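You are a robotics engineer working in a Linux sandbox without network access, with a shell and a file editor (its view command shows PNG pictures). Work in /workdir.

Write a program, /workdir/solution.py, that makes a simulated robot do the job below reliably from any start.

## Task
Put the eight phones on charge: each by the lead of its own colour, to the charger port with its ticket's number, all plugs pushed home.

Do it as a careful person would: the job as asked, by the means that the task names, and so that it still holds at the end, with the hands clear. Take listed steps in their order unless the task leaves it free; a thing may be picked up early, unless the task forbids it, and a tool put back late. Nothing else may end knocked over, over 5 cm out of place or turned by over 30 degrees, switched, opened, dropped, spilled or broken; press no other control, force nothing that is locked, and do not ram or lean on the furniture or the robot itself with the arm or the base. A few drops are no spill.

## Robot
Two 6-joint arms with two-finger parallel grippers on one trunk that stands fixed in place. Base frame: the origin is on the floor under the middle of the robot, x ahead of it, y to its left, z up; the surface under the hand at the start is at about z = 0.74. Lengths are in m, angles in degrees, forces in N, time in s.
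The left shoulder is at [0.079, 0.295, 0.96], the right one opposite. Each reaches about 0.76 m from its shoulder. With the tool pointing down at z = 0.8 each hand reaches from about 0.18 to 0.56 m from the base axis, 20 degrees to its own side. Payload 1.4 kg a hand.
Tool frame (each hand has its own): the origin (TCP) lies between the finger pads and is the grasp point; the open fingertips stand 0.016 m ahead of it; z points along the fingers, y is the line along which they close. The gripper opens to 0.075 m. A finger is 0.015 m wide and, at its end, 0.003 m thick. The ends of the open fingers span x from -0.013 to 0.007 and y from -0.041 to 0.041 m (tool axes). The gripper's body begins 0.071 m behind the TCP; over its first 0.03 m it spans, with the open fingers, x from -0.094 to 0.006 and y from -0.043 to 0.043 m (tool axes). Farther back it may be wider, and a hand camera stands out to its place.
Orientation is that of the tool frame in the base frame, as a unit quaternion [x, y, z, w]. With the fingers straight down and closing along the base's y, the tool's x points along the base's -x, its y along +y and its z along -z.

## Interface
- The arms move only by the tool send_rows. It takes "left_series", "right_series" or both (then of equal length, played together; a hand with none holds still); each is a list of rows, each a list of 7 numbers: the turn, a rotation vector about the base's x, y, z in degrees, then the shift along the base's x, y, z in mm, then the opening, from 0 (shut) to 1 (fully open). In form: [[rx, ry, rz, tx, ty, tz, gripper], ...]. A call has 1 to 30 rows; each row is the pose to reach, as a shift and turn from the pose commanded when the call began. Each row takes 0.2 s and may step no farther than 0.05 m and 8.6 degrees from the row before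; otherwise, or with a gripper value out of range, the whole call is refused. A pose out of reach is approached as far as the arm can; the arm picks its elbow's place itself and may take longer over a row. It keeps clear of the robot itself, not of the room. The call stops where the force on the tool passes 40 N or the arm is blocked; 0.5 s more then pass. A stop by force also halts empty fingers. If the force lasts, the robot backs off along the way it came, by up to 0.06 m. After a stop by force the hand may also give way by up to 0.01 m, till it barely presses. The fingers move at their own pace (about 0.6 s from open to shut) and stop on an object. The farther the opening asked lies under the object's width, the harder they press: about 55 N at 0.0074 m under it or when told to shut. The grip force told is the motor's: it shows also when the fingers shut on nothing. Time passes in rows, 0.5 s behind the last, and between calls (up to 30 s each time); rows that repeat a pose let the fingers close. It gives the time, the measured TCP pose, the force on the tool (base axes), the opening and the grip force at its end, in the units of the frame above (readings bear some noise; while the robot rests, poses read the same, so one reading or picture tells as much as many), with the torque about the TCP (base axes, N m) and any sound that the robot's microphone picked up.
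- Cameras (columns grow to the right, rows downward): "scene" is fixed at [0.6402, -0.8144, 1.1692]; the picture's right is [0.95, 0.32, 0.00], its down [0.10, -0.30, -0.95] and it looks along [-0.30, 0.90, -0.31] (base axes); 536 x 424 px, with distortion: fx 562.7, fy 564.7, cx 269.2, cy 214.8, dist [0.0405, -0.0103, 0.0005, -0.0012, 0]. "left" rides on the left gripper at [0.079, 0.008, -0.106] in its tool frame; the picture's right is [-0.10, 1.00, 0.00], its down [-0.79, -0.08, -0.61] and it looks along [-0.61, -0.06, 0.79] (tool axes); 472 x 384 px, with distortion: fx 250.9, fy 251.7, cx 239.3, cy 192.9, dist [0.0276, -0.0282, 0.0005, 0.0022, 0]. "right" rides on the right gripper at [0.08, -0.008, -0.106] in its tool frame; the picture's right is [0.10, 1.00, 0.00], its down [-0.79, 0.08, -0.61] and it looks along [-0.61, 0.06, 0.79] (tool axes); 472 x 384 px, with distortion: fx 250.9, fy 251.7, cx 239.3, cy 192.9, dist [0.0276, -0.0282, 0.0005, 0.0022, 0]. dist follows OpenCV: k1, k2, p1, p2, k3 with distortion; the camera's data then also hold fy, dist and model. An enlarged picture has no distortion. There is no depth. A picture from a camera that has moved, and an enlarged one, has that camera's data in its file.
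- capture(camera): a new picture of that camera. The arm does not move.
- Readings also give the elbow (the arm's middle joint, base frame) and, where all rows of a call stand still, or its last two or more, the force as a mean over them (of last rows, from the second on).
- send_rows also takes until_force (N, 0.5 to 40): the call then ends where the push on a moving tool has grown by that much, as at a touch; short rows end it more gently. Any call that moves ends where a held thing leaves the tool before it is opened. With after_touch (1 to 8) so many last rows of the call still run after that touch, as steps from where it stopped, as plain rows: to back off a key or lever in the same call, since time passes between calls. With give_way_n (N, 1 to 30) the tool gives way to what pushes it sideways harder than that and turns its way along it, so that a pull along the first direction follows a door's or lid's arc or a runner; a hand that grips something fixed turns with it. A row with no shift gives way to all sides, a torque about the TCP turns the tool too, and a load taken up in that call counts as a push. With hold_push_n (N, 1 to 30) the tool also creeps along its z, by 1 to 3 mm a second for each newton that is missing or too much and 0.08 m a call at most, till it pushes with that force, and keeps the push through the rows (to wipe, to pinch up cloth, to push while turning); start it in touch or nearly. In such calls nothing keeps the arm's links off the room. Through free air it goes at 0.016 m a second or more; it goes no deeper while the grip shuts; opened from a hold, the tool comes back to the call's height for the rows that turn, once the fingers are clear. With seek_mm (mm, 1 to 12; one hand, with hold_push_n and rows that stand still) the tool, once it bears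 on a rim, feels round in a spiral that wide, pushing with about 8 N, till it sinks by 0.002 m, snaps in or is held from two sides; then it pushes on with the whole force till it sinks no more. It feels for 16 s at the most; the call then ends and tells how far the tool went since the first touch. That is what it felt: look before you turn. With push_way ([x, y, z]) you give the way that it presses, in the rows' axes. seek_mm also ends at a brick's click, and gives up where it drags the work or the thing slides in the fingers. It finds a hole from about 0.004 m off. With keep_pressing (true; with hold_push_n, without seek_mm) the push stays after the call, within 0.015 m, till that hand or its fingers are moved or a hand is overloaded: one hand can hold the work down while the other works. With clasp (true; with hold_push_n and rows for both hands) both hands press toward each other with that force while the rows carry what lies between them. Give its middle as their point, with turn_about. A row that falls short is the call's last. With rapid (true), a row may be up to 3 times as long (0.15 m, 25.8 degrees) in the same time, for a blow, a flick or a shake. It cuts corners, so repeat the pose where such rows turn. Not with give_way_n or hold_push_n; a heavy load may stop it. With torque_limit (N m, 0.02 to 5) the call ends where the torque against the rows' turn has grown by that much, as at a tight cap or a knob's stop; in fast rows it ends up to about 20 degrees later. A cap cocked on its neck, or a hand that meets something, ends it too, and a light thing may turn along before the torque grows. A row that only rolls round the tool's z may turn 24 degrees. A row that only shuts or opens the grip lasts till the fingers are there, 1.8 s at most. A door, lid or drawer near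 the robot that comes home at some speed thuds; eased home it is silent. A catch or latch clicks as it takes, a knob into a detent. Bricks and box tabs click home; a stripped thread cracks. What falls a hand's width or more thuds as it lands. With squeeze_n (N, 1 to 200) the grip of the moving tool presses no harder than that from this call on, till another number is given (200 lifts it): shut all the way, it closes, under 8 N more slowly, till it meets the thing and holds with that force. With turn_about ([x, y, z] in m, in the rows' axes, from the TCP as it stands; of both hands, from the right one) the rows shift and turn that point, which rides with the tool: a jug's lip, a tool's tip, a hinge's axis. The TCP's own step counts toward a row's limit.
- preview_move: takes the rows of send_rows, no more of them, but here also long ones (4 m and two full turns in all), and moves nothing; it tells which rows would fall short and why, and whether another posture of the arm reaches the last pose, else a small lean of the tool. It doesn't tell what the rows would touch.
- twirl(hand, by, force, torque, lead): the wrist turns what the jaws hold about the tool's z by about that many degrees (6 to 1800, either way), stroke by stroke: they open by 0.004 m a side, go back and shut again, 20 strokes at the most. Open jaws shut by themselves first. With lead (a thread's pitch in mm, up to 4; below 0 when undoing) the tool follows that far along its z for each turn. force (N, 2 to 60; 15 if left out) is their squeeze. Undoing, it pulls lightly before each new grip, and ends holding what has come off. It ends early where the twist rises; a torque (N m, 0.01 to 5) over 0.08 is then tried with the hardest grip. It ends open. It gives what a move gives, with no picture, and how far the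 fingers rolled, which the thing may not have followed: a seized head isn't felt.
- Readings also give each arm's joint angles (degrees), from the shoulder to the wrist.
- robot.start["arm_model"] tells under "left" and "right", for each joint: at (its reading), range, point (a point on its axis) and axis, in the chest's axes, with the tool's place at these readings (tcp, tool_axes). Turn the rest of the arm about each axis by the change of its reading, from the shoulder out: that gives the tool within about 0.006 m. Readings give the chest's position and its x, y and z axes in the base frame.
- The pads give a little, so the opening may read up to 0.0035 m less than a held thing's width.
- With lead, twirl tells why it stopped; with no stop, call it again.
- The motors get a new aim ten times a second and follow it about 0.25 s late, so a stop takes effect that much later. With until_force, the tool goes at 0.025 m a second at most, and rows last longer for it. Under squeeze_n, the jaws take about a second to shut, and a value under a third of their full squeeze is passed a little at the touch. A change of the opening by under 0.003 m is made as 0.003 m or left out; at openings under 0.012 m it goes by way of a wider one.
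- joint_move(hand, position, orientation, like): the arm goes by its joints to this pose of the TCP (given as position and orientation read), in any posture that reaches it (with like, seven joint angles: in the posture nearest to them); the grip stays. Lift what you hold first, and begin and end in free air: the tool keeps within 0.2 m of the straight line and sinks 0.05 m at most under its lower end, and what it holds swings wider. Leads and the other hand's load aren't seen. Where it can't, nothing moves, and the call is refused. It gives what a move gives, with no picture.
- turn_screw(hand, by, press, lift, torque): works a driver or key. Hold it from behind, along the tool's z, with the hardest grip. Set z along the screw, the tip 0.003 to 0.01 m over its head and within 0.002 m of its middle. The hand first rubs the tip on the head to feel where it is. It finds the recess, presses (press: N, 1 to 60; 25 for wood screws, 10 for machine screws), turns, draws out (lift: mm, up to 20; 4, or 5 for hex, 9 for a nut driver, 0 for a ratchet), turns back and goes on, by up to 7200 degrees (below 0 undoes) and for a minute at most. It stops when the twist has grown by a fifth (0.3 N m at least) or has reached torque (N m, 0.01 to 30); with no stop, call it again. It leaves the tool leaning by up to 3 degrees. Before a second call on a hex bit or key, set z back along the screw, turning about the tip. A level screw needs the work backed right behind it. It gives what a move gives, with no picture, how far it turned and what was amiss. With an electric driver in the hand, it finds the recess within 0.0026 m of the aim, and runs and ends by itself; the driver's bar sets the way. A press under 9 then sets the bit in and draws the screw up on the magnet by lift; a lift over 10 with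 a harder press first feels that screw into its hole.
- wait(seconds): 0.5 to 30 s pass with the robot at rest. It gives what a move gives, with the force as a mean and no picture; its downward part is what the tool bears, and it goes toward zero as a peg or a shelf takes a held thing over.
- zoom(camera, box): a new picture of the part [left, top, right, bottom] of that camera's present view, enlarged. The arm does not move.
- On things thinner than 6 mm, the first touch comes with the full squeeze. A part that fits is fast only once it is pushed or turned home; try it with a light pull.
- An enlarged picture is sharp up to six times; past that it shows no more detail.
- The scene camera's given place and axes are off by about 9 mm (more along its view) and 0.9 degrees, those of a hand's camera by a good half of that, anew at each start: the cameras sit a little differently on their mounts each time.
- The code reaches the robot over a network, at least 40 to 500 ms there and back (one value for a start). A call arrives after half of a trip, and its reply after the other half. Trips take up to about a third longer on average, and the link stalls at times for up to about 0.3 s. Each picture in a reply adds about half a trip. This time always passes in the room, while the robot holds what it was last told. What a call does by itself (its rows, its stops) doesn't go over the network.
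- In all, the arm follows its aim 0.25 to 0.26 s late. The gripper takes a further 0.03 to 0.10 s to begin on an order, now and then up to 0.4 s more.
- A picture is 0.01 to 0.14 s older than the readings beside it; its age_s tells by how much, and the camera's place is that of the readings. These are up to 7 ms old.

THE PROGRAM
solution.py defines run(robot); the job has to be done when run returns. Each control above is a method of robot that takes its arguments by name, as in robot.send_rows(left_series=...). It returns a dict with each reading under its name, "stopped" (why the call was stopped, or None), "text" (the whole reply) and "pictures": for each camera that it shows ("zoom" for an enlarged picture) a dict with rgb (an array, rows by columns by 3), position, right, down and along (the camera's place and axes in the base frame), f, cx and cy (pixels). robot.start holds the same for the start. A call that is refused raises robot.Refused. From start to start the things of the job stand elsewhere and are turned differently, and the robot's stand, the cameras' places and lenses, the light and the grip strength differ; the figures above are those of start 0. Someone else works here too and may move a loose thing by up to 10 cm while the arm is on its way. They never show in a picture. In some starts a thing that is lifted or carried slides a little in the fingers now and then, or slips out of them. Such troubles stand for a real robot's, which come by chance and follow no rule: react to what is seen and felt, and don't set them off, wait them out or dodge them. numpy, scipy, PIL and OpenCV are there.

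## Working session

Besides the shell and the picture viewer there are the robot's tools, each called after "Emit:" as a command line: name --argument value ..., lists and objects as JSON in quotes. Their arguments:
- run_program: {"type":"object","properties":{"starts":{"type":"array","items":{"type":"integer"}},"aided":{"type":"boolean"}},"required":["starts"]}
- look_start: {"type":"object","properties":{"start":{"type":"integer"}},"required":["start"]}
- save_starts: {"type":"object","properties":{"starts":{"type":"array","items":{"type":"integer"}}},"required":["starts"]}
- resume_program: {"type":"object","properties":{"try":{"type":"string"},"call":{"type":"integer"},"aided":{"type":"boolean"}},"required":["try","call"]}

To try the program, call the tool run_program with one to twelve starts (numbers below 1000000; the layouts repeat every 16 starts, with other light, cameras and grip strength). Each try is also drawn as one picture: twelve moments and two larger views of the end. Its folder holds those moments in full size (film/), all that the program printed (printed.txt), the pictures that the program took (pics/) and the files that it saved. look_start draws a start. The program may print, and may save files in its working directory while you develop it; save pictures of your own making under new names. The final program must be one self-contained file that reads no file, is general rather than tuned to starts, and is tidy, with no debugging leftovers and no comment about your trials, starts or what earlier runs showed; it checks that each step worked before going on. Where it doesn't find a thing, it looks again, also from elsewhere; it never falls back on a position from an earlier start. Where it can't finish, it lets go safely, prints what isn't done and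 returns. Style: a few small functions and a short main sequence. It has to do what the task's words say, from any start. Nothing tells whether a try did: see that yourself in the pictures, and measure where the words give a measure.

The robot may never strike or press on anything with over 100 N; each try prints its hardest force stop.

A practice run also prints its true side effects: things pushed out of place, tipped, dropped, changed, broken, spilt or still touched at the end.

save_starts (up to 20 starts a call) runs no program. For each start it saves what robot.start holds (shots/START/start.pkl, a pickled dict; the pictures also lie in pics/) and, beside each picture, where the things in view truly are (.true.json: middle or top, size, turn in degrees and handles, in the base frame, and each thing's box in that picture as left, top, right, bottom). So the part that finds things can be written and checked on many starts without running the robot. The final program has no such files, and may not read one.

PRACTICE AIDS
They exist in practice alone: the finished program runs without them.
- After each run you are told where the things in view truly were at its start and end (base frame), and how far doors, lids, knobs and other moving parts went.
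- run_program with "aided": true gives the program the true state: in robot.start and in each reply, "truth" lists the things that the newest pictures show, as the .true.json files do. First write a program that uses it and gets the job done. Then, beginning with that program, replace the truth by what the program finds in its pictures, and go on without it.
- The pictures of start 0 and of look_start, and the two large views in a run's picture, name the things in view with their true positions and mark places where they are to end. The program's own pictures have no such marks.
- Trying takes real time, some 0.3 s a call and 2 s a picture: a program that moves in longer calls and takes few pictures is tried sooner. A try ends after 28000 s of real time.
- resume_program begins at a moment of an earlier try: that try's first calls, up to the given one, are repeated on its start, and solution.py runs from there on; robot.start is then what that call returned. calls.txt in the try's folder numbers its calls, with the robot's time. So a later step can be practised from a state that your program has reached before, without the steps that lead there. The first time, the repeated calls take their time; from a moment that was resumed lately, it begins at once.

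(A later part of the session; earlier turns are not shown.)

View /workdir/v/a.png

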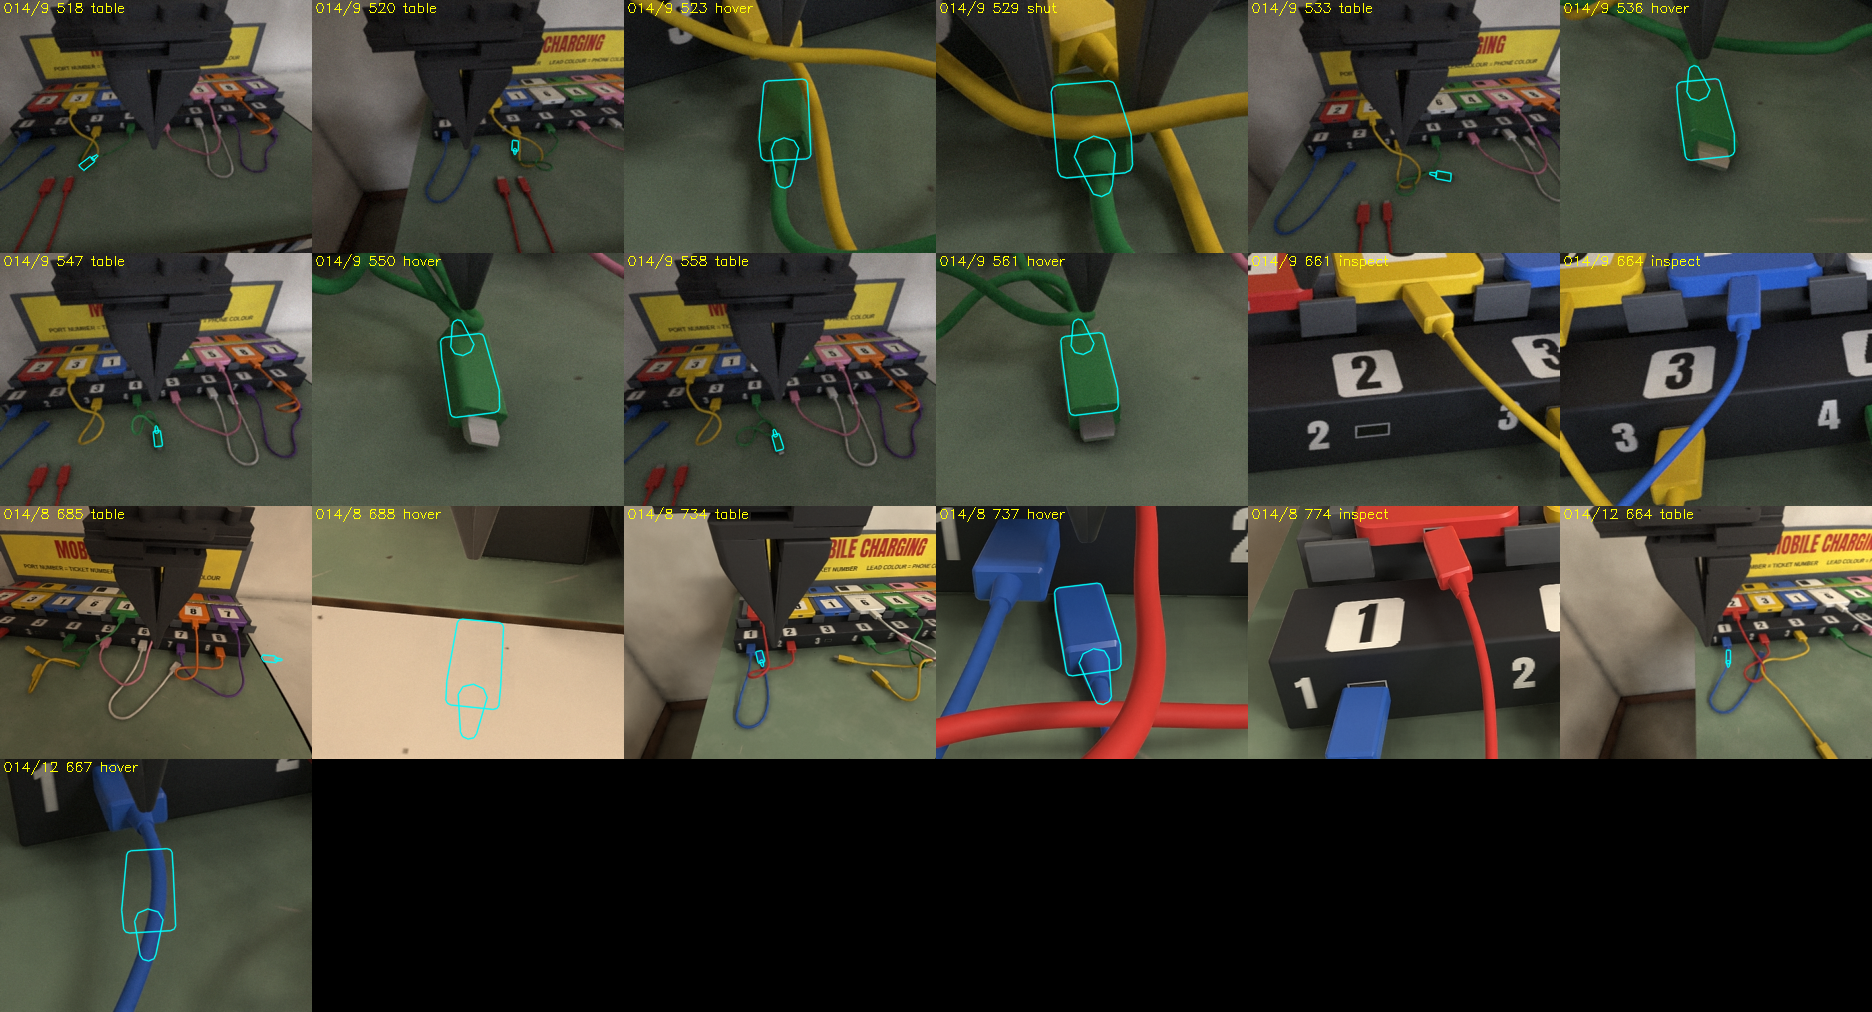

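```bash
cd /workdir && ls && cat mk.sh && wc -l src/*.py && cat src/a_core.py
```

```text
ba.py
ba2.py
base.py
cal.pkl
ev_held.py
geo.py
kin.py
lay.py
lm.py
m.py
mk.sh
mont.py
off.py
pics
res.py
runs
shots
solution.py
src
src_012
start0
summ.py
t.py
v
#!/bin/sh
cat src/a_core.py src/b_plugs.py $(ls src/c_*.py 2>/dev/null) src/dbg.py "$@" > solution.py && python3 -c "import solution"
  402 src/a_core.py
  211 src/b_plugs.py
  350 src/c_work.py
   76 src/dbg.py
   17 src/x1.py
   39 src/x2.py
  103 src/x3.py
   21 src/x4.py
 1219 total
"""Put eight phones on charge.

All places are in the rack's frame: the origin lies on the table under the middle of the charger's
front, x runs into the rack, y along it to the left, z up. Each hand camera finds its own place
from the ports and labels, and each arm learns from that how far its readings are off.
"""
import cv2
import numpy as np
from scipy.optimize import linear_sum_assignment
from scipy.spatial.transform import Rotation

X, Y, Z = np.eye(3)
DEG = np.pi / 180
TABLE = 0.74

# The rack, slot by slot from the left.
SPACING = 0.082
ROW = (3.5 - np.arange(8)) * SPACING
MARKS = {
    "port": np.array([[0.0, y, 0.020] for y in ROW]),
    "label": np.array([[0.015, y, 0.038] for y in ROW]),
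    "socket": np.array([[0.0441, y - 0.028, 0.0575] for y in ROW]),
}
TICKETS = np.array([[0.0836, y - 0.028, 0.0632] for y in ROW])

# The rear corner of the fingertips, in the tool's frame.
TIP = np.array([0.006, 0.0, 0.016])
OPENING = 0.075


class Trouble(Exception):
    """A step didn't work."""


# ---------------------------------------------------------------- geometry

def pose(turn=(0, 0, 0), shift=(0, 0, 0)):
    matrix = np.eye(4)
    matrix[:3, :3] = cv2.Rodrigues(np.array(turn, float))[0]
    matrix[:3, 3] = shift
    return matrix


def inverse(matrix):
    return np.linalg.inv(matrix)


def carry(matrix, points):
    return np.asarray(points) @ matrix[:3, :3].T + matrix[:3, 3]


def gap(start, goal):
    """The turn and the shift that lead from one pose to another, in the outer frame's axes."""
    turn = Rotation.from_matrix(goal[:3, :3] @ start[:3, :3].T).as_rotvec()
    return np.r_[turn, goal[:3, 3] - start[:3, 3]]


def shifted(matrix, shift):
    return pose(shift=shift) @ matrix


def line(start, goal, speed, turning=7.5 * DEG):
    """The poses that lead to a goal in even steps."""
    way = gap(start, goal)
    count = int(max(np.linalg.norm(way[:3]) / turning, np.linalg.norm(way[3:]) / speed)) + 1
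    return [pose(way[:3] * part, start[:3, 3] + way[3:] * part) @ shifted(start, -start[:3, 3])
            for part in np.arange(1, count + 1) / count]


def hand_pose(tip, pitch, yaw=0.0):
    """The tool with its fingertips at a place, leaning forward from straight down by pitch."""
    return pose(Z * yaw, tip) @ pose(Y * (np.pi - pitch)) @ pose(shift=-TIP)


def hand_yaw(tool):
    return np.arctan2(-tool[0, 1], tool[1, 1])


def refine(mean, cov, misfit, start=None, scales=(30, 10, 4, 2, 2)):
    """The likeliest state and its covariance, from a prior and misfits in units of their noise."""
    state = np.array(mean if start is None else start, float)
    prior = info = np.linalg.inv(cov)
    for scale in scales:
        miss = misfit(state)
        slope = np.array([misfit(state + step) - miss for step in np.eye(len(state)) * 1e-6]).T * 1e6
        weight = 1 / (1 + (miss / scale) ** 2)
        info = prior + slope.T @ (weight[:, None] * slope)
        state -= np.linalg.solve(info, slope.T @ (weight * miss) + prior @ (state - mean))
    return state, np.linalg.inv(info)


def disc(size):
    return cv2.getStructuringElement(cv2.MORPH_ELLIPSE, (size, size))


def peak_offset(before, at, after):
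    return (before - after) / (2 * np.minimum(before - 2 * at + after, -1e-9))


# ---------------------------------------------------------------- pictures

class View:
    """A picture, its lens, and the pose of its camera."""

    def __init__(self, picture, place):
        self.rgb = picture["rgb"].astype(np.float32)
        self.focal = np.array([picture["f"], picture.get("fy", picture["f"])], float)
        self.centre = np.array([picture["cx"], picture["cy"]]) - 0.5
        self.dist = np.array(picture.get("dist", np.zeros(5)), float)
        self.place, self.marks = place, 0

    def project(self, points, place=None):
        local = carry(inverse(self.place if place is None else place), points)
        x, y = np.moveaxis(local[..., :2] / np.maximum(local[..., 2:], 1e-3), -1, 0)
        k1, k2, p1, p2, k3 = self.dist
        r2 = np.minimum(x * x + y * y, 2.0)
        grow = 1 + r2 * (k1 + r2 * (k2 + r2 * k3))
        u = x * grow + 2 * p1 * x * y + p2 * (r2 + 2 * x * x)
        v = y * grow + 2 * p2 * x * y + p1 * (r2 + 2 * y * y)
        return np.stack([u, v], -1) * self.focal + self.centre

    def holds(self, pixels, margin=0):
        size = np.array(self.rgb.shape[1::-1])
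        return np.all((pixels >= margin) & (pixels <= size - 1 - margin), axis=-1)

    def pixel_size(self, point):
        return max(carry(inverse(self.place), point)[2], 1e-3) / self.focal[0]

    def sample(self, pixels, image=None):
        return cv2.remap(self.rgb if image is None else image, pixels.astype(np.float32), None,
                         cv2.INTER_LINEAR)

    def flatten(self, points, image=None):
        """What the picture shows at a grid of places."""
        return self.sample(self.project(points), image)


def grid(centre, across, up, columns, rows):
    """Places round a centre, so many steps to each side."""
    a, b = np.meshgrid(np.arange(-columns, columns + 1), np.arange(-rows, rows + 1))
    return centre + a[..., None] * across + b[..., None] * up


def mark_pattern(kind, step):
    """How a mark of the rack looks, the part of it that counts, and its upright direction."""
    half, up = {"port": ((0.010, 0.0057), Z), "socket": ((0.0072, 0.0035), Z),
                "label": ((0.019, 0.0148), X)}[kind]
    spots = np.abs(grid(0, X * step, Y * step, int(half[0] / step), int(half[1] / step)))

    def box(width, height):
        inside = np.clip((np.array([width, height]) / 2 - spots[..., :2]) / step + 0.5, 0, 1)
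        return inside.prod(-1).astype(np.float32)

    if kind == "port":
        return box(0.0145, 0.0069) - 1.15 * box(0.013, 0.0053), box(1, 1), up
    if kind == "socket":
        return -box(0.0088, 0.0034), box(1, 1), up
    return box(0.0277, 0.0248), 1 - np.ceil(box(0.016, 0.023)), up


def mark_scores(view, kind, centre, reach):
    """Places within reach (across, up) of a centre, and how like a mark the picture is at each."""
    size = view.pixel_size(centre)
    step = max(size / 2, 0.0004 if kind == "label" else 0.00015, min(reach) / 60)
    pattern, mask, up = mark_pattern(kind, step)
    tall = step / np.linalg.norm(view.project(centre + up * step) - view.project(centre))
    pattern = cv2.GaussianBlur(pattern, (0, 0), 0.7 * size / step, sigmaY=min(0.7 * tall / step, 8))
    columns, rows = (np.array(reach) / step).astype(int) + 1
    spots = grid(centre, Y * step, up * step, columns + pattern.shape[1] // 2, rows + pattern.shape[0] // 2)
    flat = view.flatten(spots)
    flat = flat.max(2) if kind == "socket" else flat.mean(2)
    scores = cv2.matchTemplate(flat, pattern, cv2.TM_CCOEFF_NORMED, mask=mask)
    scores[~(np.abs(scores) <= 1)] = 0
    return grid(centre, Y * step, up * step, columns, rows), scores


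def find_mark(view, kind, centre, reach):
    """The pixel of a mark that should lie within reach of a place, or None."""
    if not view.holds(view.project(centre), 4) or view.pixel_size(centre) * view.focal[0] < 0.05:
        return None
    spots, scores = mark_scores(view, kind, centre, (reach, reach))
    i, j = np.unravel_index(scores.argmax(), scores.shape)
    if scores[i, j] < 0.84 or not (0 < i < len(scores) - 1 and 0 < j < len(scores[0]) - 1):
        return None
    return view.project(spots[i, j] + (spots[i, j + 1] - spots[i, j]) * peak_offset(*scores[i, j - 1:j + 2])
                        + (spots[i + 1, j] - spots[i, j]) * peak_offset(*scores[i - 1:i + 2, j]))


def find_fingertip(view, pixel, reach):
    """The end of a dark finger near a pixel, against the mat. Fingers point up the picture."""
    corner = np.maximum(pixel - reach, 0).astype(int)
    window = cv2.GaussianBlur(view.rgb, (0, 0), 1.0)[corner[1]:int(pixel[1]) + reach, corner[0]:int(pixel[0]) + reach]
    mat = np.median(view.rgb[:int(pixel[1])], axis=(0, 1))
    relative = window / mat
    grey = relative[..., 1] < 0.955 * relative[..., ::2].mean(2)
    dark = grey & (relative[..., 1] < 0.8) & (np.ptp(window, axis=2) < 0.3 * window.max(2))
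    parts = cv2.connectedComponents(cv2.morphologyEx(dark.astype(np.uint8), cv2.MORPH_OPEN, disc(5)))[1]
    rows, columns = np.nonzero(parts == np.bincount(parts[-1], minlength=2)[1:].argmax() + 1)
    if not len(rows) or rows.min() == 0:
        return None
    end = rows <= rows.min() + 2
    return corner + [columns[end].mean(), rows[end].mean() - 1.5]


# ---------------------------------------------------------------- the arms

class Arm:
    """One arm, with a running estimate of how its true pose differs from its readings."""

    JOINTS = [0, 1, 3, 4, 5, 6]
    # The estimate: joint offsets, sag under gravity, the camera's mount, the rack's place, play.
    OFFSET, SAG, MOUNT, RACK, PLAY = slice(0, 6), slice(6, 9), slice(9, 15), slice(15, 19), slice(19, 25)
    PLAY_SIZE = np.r_[[0.25 * DEG] * 3, [0.001] * 3]
    DOUBT = np.r_[[0.01 * DEG, 0.7 * DEG, 0.7 * DEG, 2.5 * DEG, 2 * DEG, 2.5 * DEG], [0.02, 0.03, 0.06],
                  [0.7 * DEG] * 3, [0.005, 0.005, 0.009], [8 * DEG, 0.05, 0.05, 0.004], PLAY_SIZE]

    def __init__(self, robot, side):
        self.robot, self.side, self.sign = robot, side, 1 if side == "left" else -1
        start, model = robot.start, robot.start["arm_model"][side]
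        self.axes = np.array(model["axis"])[self.JOINTS]
        self.axes /= np.linalg.norm(self.axes, axis=1, keepdims=True)
        self.points = np.array(model["point"])[self.JOINTS]
        self.home = np.array(model["at"])[self.JOINTS] * DEG
        self.limits = np.array(model["range"])[self.JOINTS] * DEG
        self.chest = pose(shift=start["chest position"])
        self.tool = pose(Rotation.from_matrix(np.array(model["tool_axes"]).T).as_rotvec(), model["tcp"])
        self.lens = start["pictures"][side]
        turn = Rotation.from_matrix(np.array([self.lens[k] for k in ("right", "down", "along")]).T)
        self.mount = inverse(self.chest @ self.tool) @ pose(turn.as_rotvec(), self.lens["position"])
        self.state, self.cov = np.zeros(25), np.diag(self.DOUBT ** 2)
        self.state[self.RACK] = [0, 0.52, 0.1, TABLE]
        self.joints, self.reply, self.opening = self.home, start, OPENING
        self.parked, self.snapped, self.white, self.colours = False, False, np.ones(3), None

    def chain(self, joints):
        """The tool's pose in the base frame, and each joint's axis and a point on it."""
        link, axes, points = self.chest, [], []
        for axis, point, angle in zip(self.axes, self.points, joints - self.home):
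            axes.append(link[:3, :3] @ axis)
            points.append(carry(link, point))
            turn = pose(axis * angle)
            turn[:3, 3] = point - turn[:3, :3] @ point
            link = link @ turn
        return link @ self.tool, np.array(axes), np.array(points)

    def levers(self, joints):
        tool, axes, points = self.chain(joints)
        weight = (tool[:3, 3] + points[5]) / 2
        return (np.cross(weight - points[1:4], -Z) * axes[1:4]).sum(1) - [0.35, 0.25, 0.0]

    def base(self, state=None):
        """The robot's base frame, seen from the rack."""
        rack = (self.state if state is None else state)[self.RACK]
        return inverse(pose(Z * rack[0], rack[1:]))

    def true_pose(self, joints=None, state=None, levers=None):
        joints = self.joints if joints is None else joints
        state = self.state if state is None else state
        levers = self.levers(joints) if levers is None else levers
        bent = joints + state[self.OFFSET] + np.r_[0, state[self.SAG] * levers, 0, 0]
        return self.base(state) @ self.chain(bent)[0] @ pose(*state[self.PLAY].reshape(2, 3))

    def camera_on_tool(self, state=None):
        return self.mount @ pose(*(self.state if state is None else state)[self.MOUNT].reshape(2, 3))

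    def camera(self):
        return self.true_pose() @ self.camera_on_tool()

    def solve(self, goal):
        """The joint readings at which the tool truly has a pose, or None if it is out of reach."""
        joints = np.array([0, 30, 100, 30, 90, 0]) * DEG
        for _ in range(30):
            miss = gap(self.true_pose(joints), goal)
            if np.abs(miss).max() < 2e-5:
                inside = (joints > self.limits[:, 0] + 3 * DEG) & (joints < self.limits[:, 1] - 3 * DEG)
                return joints if inside.all() and joints[2] > 28 * DEG else None
            tool, axes, points = self.chain(joints)
            turn = self.base()[:3, :3].T
            slope = np.hstack([axes @ turn, np.cross(axes, tool[:3, 3] - points) @ turn]).T
            step = np.linalg.solve(slope.T @ slope + 1e-6 * np.eye(6), slope.T @ miss)
            joints = joints + step / max(1, np.abs(step).max() / 0.4)
        return None

    def note(self, reply):
        """Take in new readings. The farther the arm went, the less is known of its play."""
        joints = np.array(reply[self.side + "_joint angles"])[self.JOINTS] * DEG
        keep = np.ones(25)
        keep[self.PLAY] = 0.85 * np.exp(-np.abs(joints - self.joints).max() / (25 * DEG))
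        self.state = self.state * keep
        self.cov = self.cov * np.outer(keep, keep) + np.diag((1 - keep ** 2) * self.DOUBT ** 2)
        self.joints, self.reply = joints, reply
        self.snapped |= "snap" in reply["text"]

    def reading(self, name):
        return np.array(self.reply[f"{self.side}_{name}"])

    def play(self, way):
        """Go from the first of some poses, in the readings' terms, through the others: one a row."""
        for first in range(0, len(way) - 1, 30):
            steps = [gap(way[first], goal) for goal in way[first + 1:first + 31]]
            rows = [np.r_[step[:3] / DEG, step[3:] * 1000, self.opening / OPENING].round(4).tolist() for step in steps]
            self.note(self.robot.send_rows(**{self.side + "_series": rows}))
            if self.reply["stopped"]:
                raise Trouble(self.reply["stopped"])

    def reach(self, goal):
        joints = self.solve(goal)
        if joints is None:
            raise Trouble("out of reach")
        return joints

    def move(self, *goals, speed=0.035, rest=1):
        """Go through true poses in straight lines."""
        way = [self.chain(self.joints)[0]]
        for goal in goals:
            way += line(way[-1], self.chain(self.reach(goal))[0], speed)
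        self.play(way + way[-1:] * rest)

    def set_opening(self, width):
        self.opening = width
        self.play([np.eye(4)] * 2)

    def learn(self, view, points, pixels, noise):
        """Correct the estimate so that known places fall on their pixels."""
        levers = self.levers(self.joints)

        def misfit(state):
            place = self.true_pose(state=state, levers=levers) @ self.camera_on_tool(state)
            return (view.project(points, place) - pixels).ravel() / noise
        return refine(self.state, self.cov, misfit)

    def locate(self, view):
        """Find the camera's place from the marks in its picture. Gives how many it found."""
        settled, found = (self.state, self.cov), []
        for reach, kinds in ((0.02, ["label"]), (0.012, ["label"]), (0.005, MARKS), (0.002, MARKS)):
            marks = [(point, find_mark(view, kind, point, reach)) for kind in kinds for point in MARKS[kind]]
            found = [(point, pixel) for point, pixel in marks if pixel is not None]
            if found:
                self.state, self.cov = settled
                self.state, self.cov = self.learn(view, *map(np.array, zip(*found)), 0.2)
                view.place = self.camera()
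        return len(found)

    def capture(self):
        return View(self.robot.capture(camera=self.side)["pictures"][self.side], self.camera())

    def look(self):
        view = self.capture()
        view.marks = self.locate(view)
        return view

    def zoom(self, point, times):
        """An enlarged picture round a place."""
        view = View(self.lens, self.camera())
        size = np.array(view.rgb.shape[1::-1])
        corner = np.clip(view.project(point) - size / times / 2, 0, size - size / times)
        box = [int(value) for value in (*corner, *(corner + size / times))]
        return View(self.robot.zoom(camera=self.side, box=box)["pictures"]["zoom"], view.place)

    def assume_rack(self, view, shift, state, cov):
        """Start afresh from an earlier estimate, with the rack moved along by a shift."""
        place = shifted(view.place, -shift)
        rack = self.state[self.RACK] + np.r_[0, self.base()[:3, :3].T @ shift]
        self.state, self.cov, view.place = state.copy(), cov, place
        self.state[self.RACK] = rack
        return self.locate(view)

    def find_rack(self):
        """Lock on to the label ahead, then count along the row to its end on this arm's side."""
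        state, cov = self.state.copy(), self.cov
        end, outward = MARKS["label"][0 if self.sign > 0 else -1], self.sign * SPACING * Y
        for x, y in ((0.33, 0.15), (0.30, 0.22), (0.28, 0.1), (0.36, 0.28), (0.25, 0.2)):
            self.state, self.cov = state.copy(), cov
            self.move(self.base() @ hand_pose([x, 0.1 + self.sign * y, 0.93], 35 * DEG))
            view = self.capture()
            ahead = np.r_[view.place[:2, 3] + [0.32, -self.sign * 0.03], end[2]]
            spots, scores = mark_scores(view, "label", ahead, (0.08, 0.16))
            shifts = spots[np.unravel_index(scores.argmax(), scores.shape)] - MARKS["label"]
            if self.assume_rack(view, min(shifts, key=np.linalg.norm), state, cov) < 7:
                continue
            last = max(n for n in range(-7, 8) if n == -7 or find_mark(view, "label", end + n * outward, 0.008) is not None)
            if view.holds(view.project(end + (last + 1) * outward), 12):
                if self.assume_rack(view, last * outward, state, cov) >= 8:
                    return view
        raise Trouble("the charger wasn't found")

    def find_fingers(self):
        """Find how the camera sits on the hand from where it sees the open fingertips."""
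        corners = TIP + np.outer([-1, 1], Y) * (self.reading("width") / 2 + 0.0023)
        view = self.zoom(carry(self.true_pose(), TIP), 2.0)
        expected = view.project(corners, self.camera_on_tool())
        pixels = [find_fingertip(view, pixel, 60) for pixel in expected]
        if any(pixel is None for pixel in pixels):
            return False

        def misfit(state):
            return (view.project(corners, self.camera_on_tool(state)) - pixels).ravel() / 0.8
        state, cov = refine(self.state, self.cov, misfit, scales=(1e3,) * 3)
        if np.abs(misfit(state)).max() > 3 or np.abs(state[self.MOUNT][3:]).max() > 0.03:
            return False
        self.state, self.cov = state, cov
        return True
```

```bash
cd /workdir && cat src/b_plugs.py
```

```text
# ---------------------------------------------------------------- phones and colours

def chroma(rgb):
    """Hue and saturation as a point in a plane, with greys at the origin."""
    red, green, blue = np.moveaxis(rgb / (rgb.max(-1, keepdims=True) + 0.03), -1, 0)
    return np.stack([red - (green + blue) / 2, 0.866 * (green - blue)], -1)


def label_white(view):
    patches = [view.flatten(grid(label, Y * 0.001, X * 0.001, 11, 9)).reshape(-1, 3)
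               for label in MARKS["label"] if view.holds(view.project(label), 15)]
    return np.median([np.percentile(patch, 80, axis=0) for patch in patches], axis=0)


def digit_shape(view, centre, half_width, half_length):
    """The big dark figure on a white card that lies flat, scaled to a common height."""
    step = 0.00025
    card = view.flatten(grid(centre, Y * step, X * step, int(half_width / step), int(half_length / step))).mean(2)
    ink = 1 - np.clip(card / np.percentile(card, 80), 0, 1)
    _, parts, stats, _ = cv2.connectedComponentsWithStats((ink > 0.4).astype(np.uint8))
    if len(stats) < 2:
        return np.zeros(28 * 36)
    left, top, width, height, _ = stats[1 + stats[1:, cv2.CC_STAT_AREA].argmax()]
    spots = grid([left + (width - 1) / 2, top + (height - 1) / 2], X[:2] * height / 32, Y[:2] * height / 32, 14, 17)
    shape = cv2.GaussianBlur(view.sample(spots, ink), (0, 0), 1.2).ravel()
    return (shape - shape.mean()) / np.linalg.norm(shape - shape.mean())


def phone_colour(view, slot):
    return np.median(view.flatten(grid(TICKETS[slot] - X * 0.031, Y * 0.001, X * 0.001, 20, 3)), axis=(0, 1))


def read_rack(arms):
    """For each phone, its colour and the slot of the port whose number is on its ticket."""
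    for height in (0.14, 0.12, 0.16):
        colours, tickets, labels = [], [], []
        for slot in range(8):
            arm = arms[slot // 4]
            if slot % 2 == 0:
                take_turn(arm, arms)
                arm.move(hand_pose([-0.03, ROW[slot] - 0.055, height], 30 * DEG))
                arm.white = label_white(arm.look())
            view = arm.zoom((MARKS["label"][slot] * 2 + TICKETS[slot]) / 3, 2.8)
            colours.append(phone_colour(view, slot) / arm.white)
            tickets.append(digit_shape(view, TICKETS[slot], 0.016, 0.02))
            labels.append(digit_shape(view, MARKS["label"][slot], 0.0115, 0.0112))
        alike = np.array(tickets) @ np.array(labels).T
        ports = linear_sum_assignment(-alike)[1]
        if alike[range(8), ports].min() > 0.75:
            return np.array(colours), ports
    raise Trouble("the tickets couldn't be read")


def colour_masks(view, white, colours):
    """For each lead, how much each pixel looks like it. The last of the colours is the mat's."""
    rgb = cv2.GaussianBlur(view.rgb, (0, 0), 0.6) / np.float32(white)
    tint = chroma(rgb)
    apart = np.array([np.hypot(tint[..., 0] - a, tint[..., 1] - b) for a, b in np.float32(chroma(colours))])
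    masks = [np.clip(0.5 + (np.delete(apart, lead, 0).min(0) - apart[lead]) / 0.08, 0, 1) for lead in range(8)]
    # The white lead is told from grey things by its brightness against the mat.
    pale = np.linalg.norm(chroma(colours), axis=1).argmin()
    mat = rgb[..., 1][apart[-1] < 0.04]
    bright = rgb.min(-1) / (np.median(mat) if len(mat) > 0.1 * apart[0].size else np.percentile(rgb, 97) / 2)
    masks[pale] = np.clip(masks[pale] + np.clip(bright - 1.3, 0, 1) * 3 * (apart[pale] < 0.16), 0, 1)
    masks[pale] *= np.clip((bright - 0.75) / 0.35, 0, 1)
    return np.float32(masks)


# ---------------------------------------------------------------- plugs

class Shape:
    """A kind of plug. Its frame: the middle of the body's front, x along the tongue, z up."""

    def __init__(self, length, width, height, tongue):
        self.length, self.width, self.height, self.tongue = length, width, height, tongue
        angles = np.array([0, 45, 90, 90, 135, 180, 180, 225, 270, 270, 315, 360]) * DEG
        corners = np.repeat([[1, 1], [-1, 1], [-1, -1], [1, -1]], 3, axis=0) * (np.array([width, height]) / 2 - 0.0014)
        ring = np.c_[np.cos(angles), np.sin(angles)]
        self.body = np.vstack([np.c_[np.full(12, x), corners + ring * radius]
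                               for x, radius in ((0, 0.0014), (0.001 - length, 0.0014), (-length, 0.0005))])
        self.boot = np.vstack([np.c_[np.full(12, -length - x), ring * radius] for x, radius in ((0, 0.0035), (0.008, 0.0023), (0.012, 0.0018))])

    def lying(self, x, y, yaw, on_edge=False):
        return pose(Z * yaw, [x, y, (self.width if on_edge else self.height) / 2]) @ pose(X * on_edge * np.pi / 2)


WIDE, SLIM = Shape(0.026, 0.017, 0.0095, 0.009), Shape(0.026, 0.013, 0.0085, 0.006)


def paint(size, *point_sets):
    """The pixels that some convex outlines cover."""
    canvas = np.zeros(size, np.uint8)
    for points in point_sets:
        cv2.fillConvexPoly(canvas, cv2.convexHull(np.round(points * 16).astype(np.int32)), 1, shift=4)
    return canvas


def match_plug(view, mask, shape, centre, reach, yaws, on_edge=False):
    """The lying pose near a place that best covers the mask, and how well it does."""
    step, half, eye = 0.001, 32, view.place[:3, 3]
    centre = np.r_[centre[:2], 0.0045]
    spots = grid(centre, X * step, Y * step, half + int(reach / step), half + int(reach / step))
    flat = view.flatten(spots, mask) * (spots[..., 0] < 0.012)
    best = (-1, None)
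    for yaw in yaws:
        place = shape.lying(*centre[:2], yaw, on_edge) @ pose(shift=X * shape.length / 2)
        rays = [carry(place, part) - eye for part in (shape.body, shape.boot)]
        body, boot = [(eye + ray * (centre[2] - eye[2]) / ray[:, 2:] - centre)[:, :2] / step + half for ray in rays]
        inside = paint((2 * half + 1,) * 2, body, boot)
        around = cv2.dilate(paint(inside.shape, body), disc(9)) & ~inside
        scores = cv2.matchTemplate(flat, np.float32((inside - 1.0 * around) / inside.sum()), cv2.TM_CCORR)
        i, j = np.unravel_index(scores.argmax(), scores.shape)
        if scores[i, j] - 0.05 * on_edge > best[0]:
            best = scores[i, j] - 0.05 * on_edge, shifted(place, spots[i + half, j + half] - centre)
    return best


def outline_points(view, shape, place):
    """Points round the body's outline, in the plug's frame, and the outward direction at each."""
    pixels = view.project(carry(place, shape.body))
    hull = cv2.convexHull(pixels.astype(np.float32), returnPoints=False).ravel()
    boot = cv2.convexHull(view.project(carry(place, shape.boot)).astype(np.float32))
    size, points, normals = view.pixel_size(place[:3, 3]), [], []
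    for first, second in zip(hull, np.roll(hull, -1)):
        along = pixels[second] - pixels[first]
        normal = np.array([along[1], -along[0]]) / max(np.linalg.norm(along), 1e-6)
        count = int(np.linalg.norm(along) * size / 0.0006 + 0.5)
        for part in (np.arange(count) + 0.5) / max(count, 1):
            if cv2.pointPolygonTest(boot, tuple(pixels[first] + part * along), True) * size < -0.001:
                points.append(shape.body[first] * (1 - part) + shape.body[second] * part)
                normals.append(normal * np.sign(normal @ (pixels[first] - pixels.mean(0))))
    return np.array(points), np.array(normals)


def between_fingers(view, shape, place, tool, points):
    """Which points of a held plug the fingers don't hide."""
    eye = carry(inverse(place), view.place[:3, 3])
    depth = carry(inverse(tool) @ place, np.vstack([eye, points]))[:, 0] - TIP[0]
    passing = eye[1] + (points[:, 1] - eye[1]) * depth[0] / (depth[0] - depth[1:])
    return (depth[1:] > 0.001) | (np.abs(passing) < shape.width / 2 - 0.0008)


def edges_near(view, mask, pixels, normals, reach):
    """Where the mask, or else any even patch, ends near each pixel, and whether it clearly does."""
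    steps = np.arange(-2 * reach - 6, 2 * reach + 7) / 2
    places = pixels[:, None] + steps[:, None] * normals[:, None]
    kernel = np.array([[1, 2, 2, 2, 2, 2, 0, -2, -2, -2, -2, -2, -1]], np.float32) / 11
    contrast = np.abs(cv2.filter2D(np.log(view.sample(places) + 15), -1, kernel)).max(2)
    drops = 0.6 * cv2.filter2D(view.sample(places, mask), -1, kernel) + 0.5 * np.tanh(contrast / 0.4)
    best = 6 + (drops - 0.2 * np.abs(steps) / reach)[:, 6:-6].argmax(1)
    rows = np.arange(len(pixels))
    fine = np.clip(peak_offset(*(drops[rows, best + k] for k in (-1, 0, 1))), -1, 1)
    return pixels + (steps[best] + fine / 2)[:, None] * normals, (drops[rows, best] > 0.25) & view.holds(pixels, 3)


def fit_plug(view, mask, shape, expected, doubt, tool=None):
    """The pose at which a plug's outline lies on the mask's, and the share of it that does.

    The doubt tells how far it may be turned and shifted from the expected pose, about its middle.
    The state's last number is how much wider than the plug its outline looks."""
    middle = pose(shift=-X * shape.length / 2)

    def placed(state):
        return expected @ middle @ pose(state[:3], state[3:6]) @ inverse(middle)
    state, size = np.zeros(7), view.pixel_size(expected[:3, 3])
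    # Dark fingers mirror the plug's colour, so dim pixels count less.
    value = cv2.GaussianBlur(view.rgb.max(2), (0, 0), 0.6)
    body = paint(mask.shape, view.project(carry(placed(state), shape.body))) * mask > 0.8
    mask = mask * np.clip(value / np.percentile(value[body], 30) / 0.6, 0, 1) ** 2 if body.any() else mask
    for reach in (0.004, 0.003, 0.0015, 0.001):
        points, normals = outline_points(view, shape, placed(state))
        if tool is not None:
            seen = between_fingers(view, shape, placed(state), tool, points)
            points, normals = points[seen], normals[seen]
        edges, clear = edges_near(view, mask, view.project(carry(placed(state), points)), normals, int(reach / size) + 2)

        def misfit(state):
            outside = ((view.project(carry(placed(state), points)) - edges) * normals).sum(1) * size
            return (outside + state[6]) * clear / 0.0004
        state = refine(np.zeros(7), np.diag(np.r_[doubt, 0.00015] ** 2), misfit, state, (reach / 0.0016,) * 2)[0]
    return placed(state), np.mean(clear & (np.abs(misfit(state)) < 0.75 + size / 0.0008))


def plug_spots(view, mask):
    """The few places on the table where the mask is thick and stands alone."""
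    spots = grid(np.array([-0.16, view.place[1, 3], 0.0045]), X * 0.001, Y * 0.001, 160, 240)
    flat = view.flatten(spots, mask)
    thick = cv2.blur(flat, (13, 13)) - cv2.blur(flat, (61, 61))
    peaks = np.argwhere((thick > 0.35) & (thick == cv2.dilate(thick, disc(31))))
    return [spots[i, j] for i, j in sorted(peaks, key=lambda peak: -thick[tuple(peak)])[:4]]


def find_plug(view, mask, shape, rival):
    """The score and pose of the best match for a lying plug that doesn't look more like a rival kind."""
    best = (0, None)
    for spot in plug_spots(view, mask):
        own, other = [max((match_plug(view, mask, kind, spot, 0.014, np.arange(0, 360, 10) * DEG, on_edge)
                           for on_edge in (False, True)), key=lambda match: match[0]) for kind in (shape, rival)]
        if own[0] > best[0] and own[0] >= other[0]:
            best = own
    return best


def heading(place):
    return np.arctan2(place[1, 0], place[0, 0])


def wrapped(angle):
    return (angle + np.pi) % (2 * np.pi) - np.pi
```

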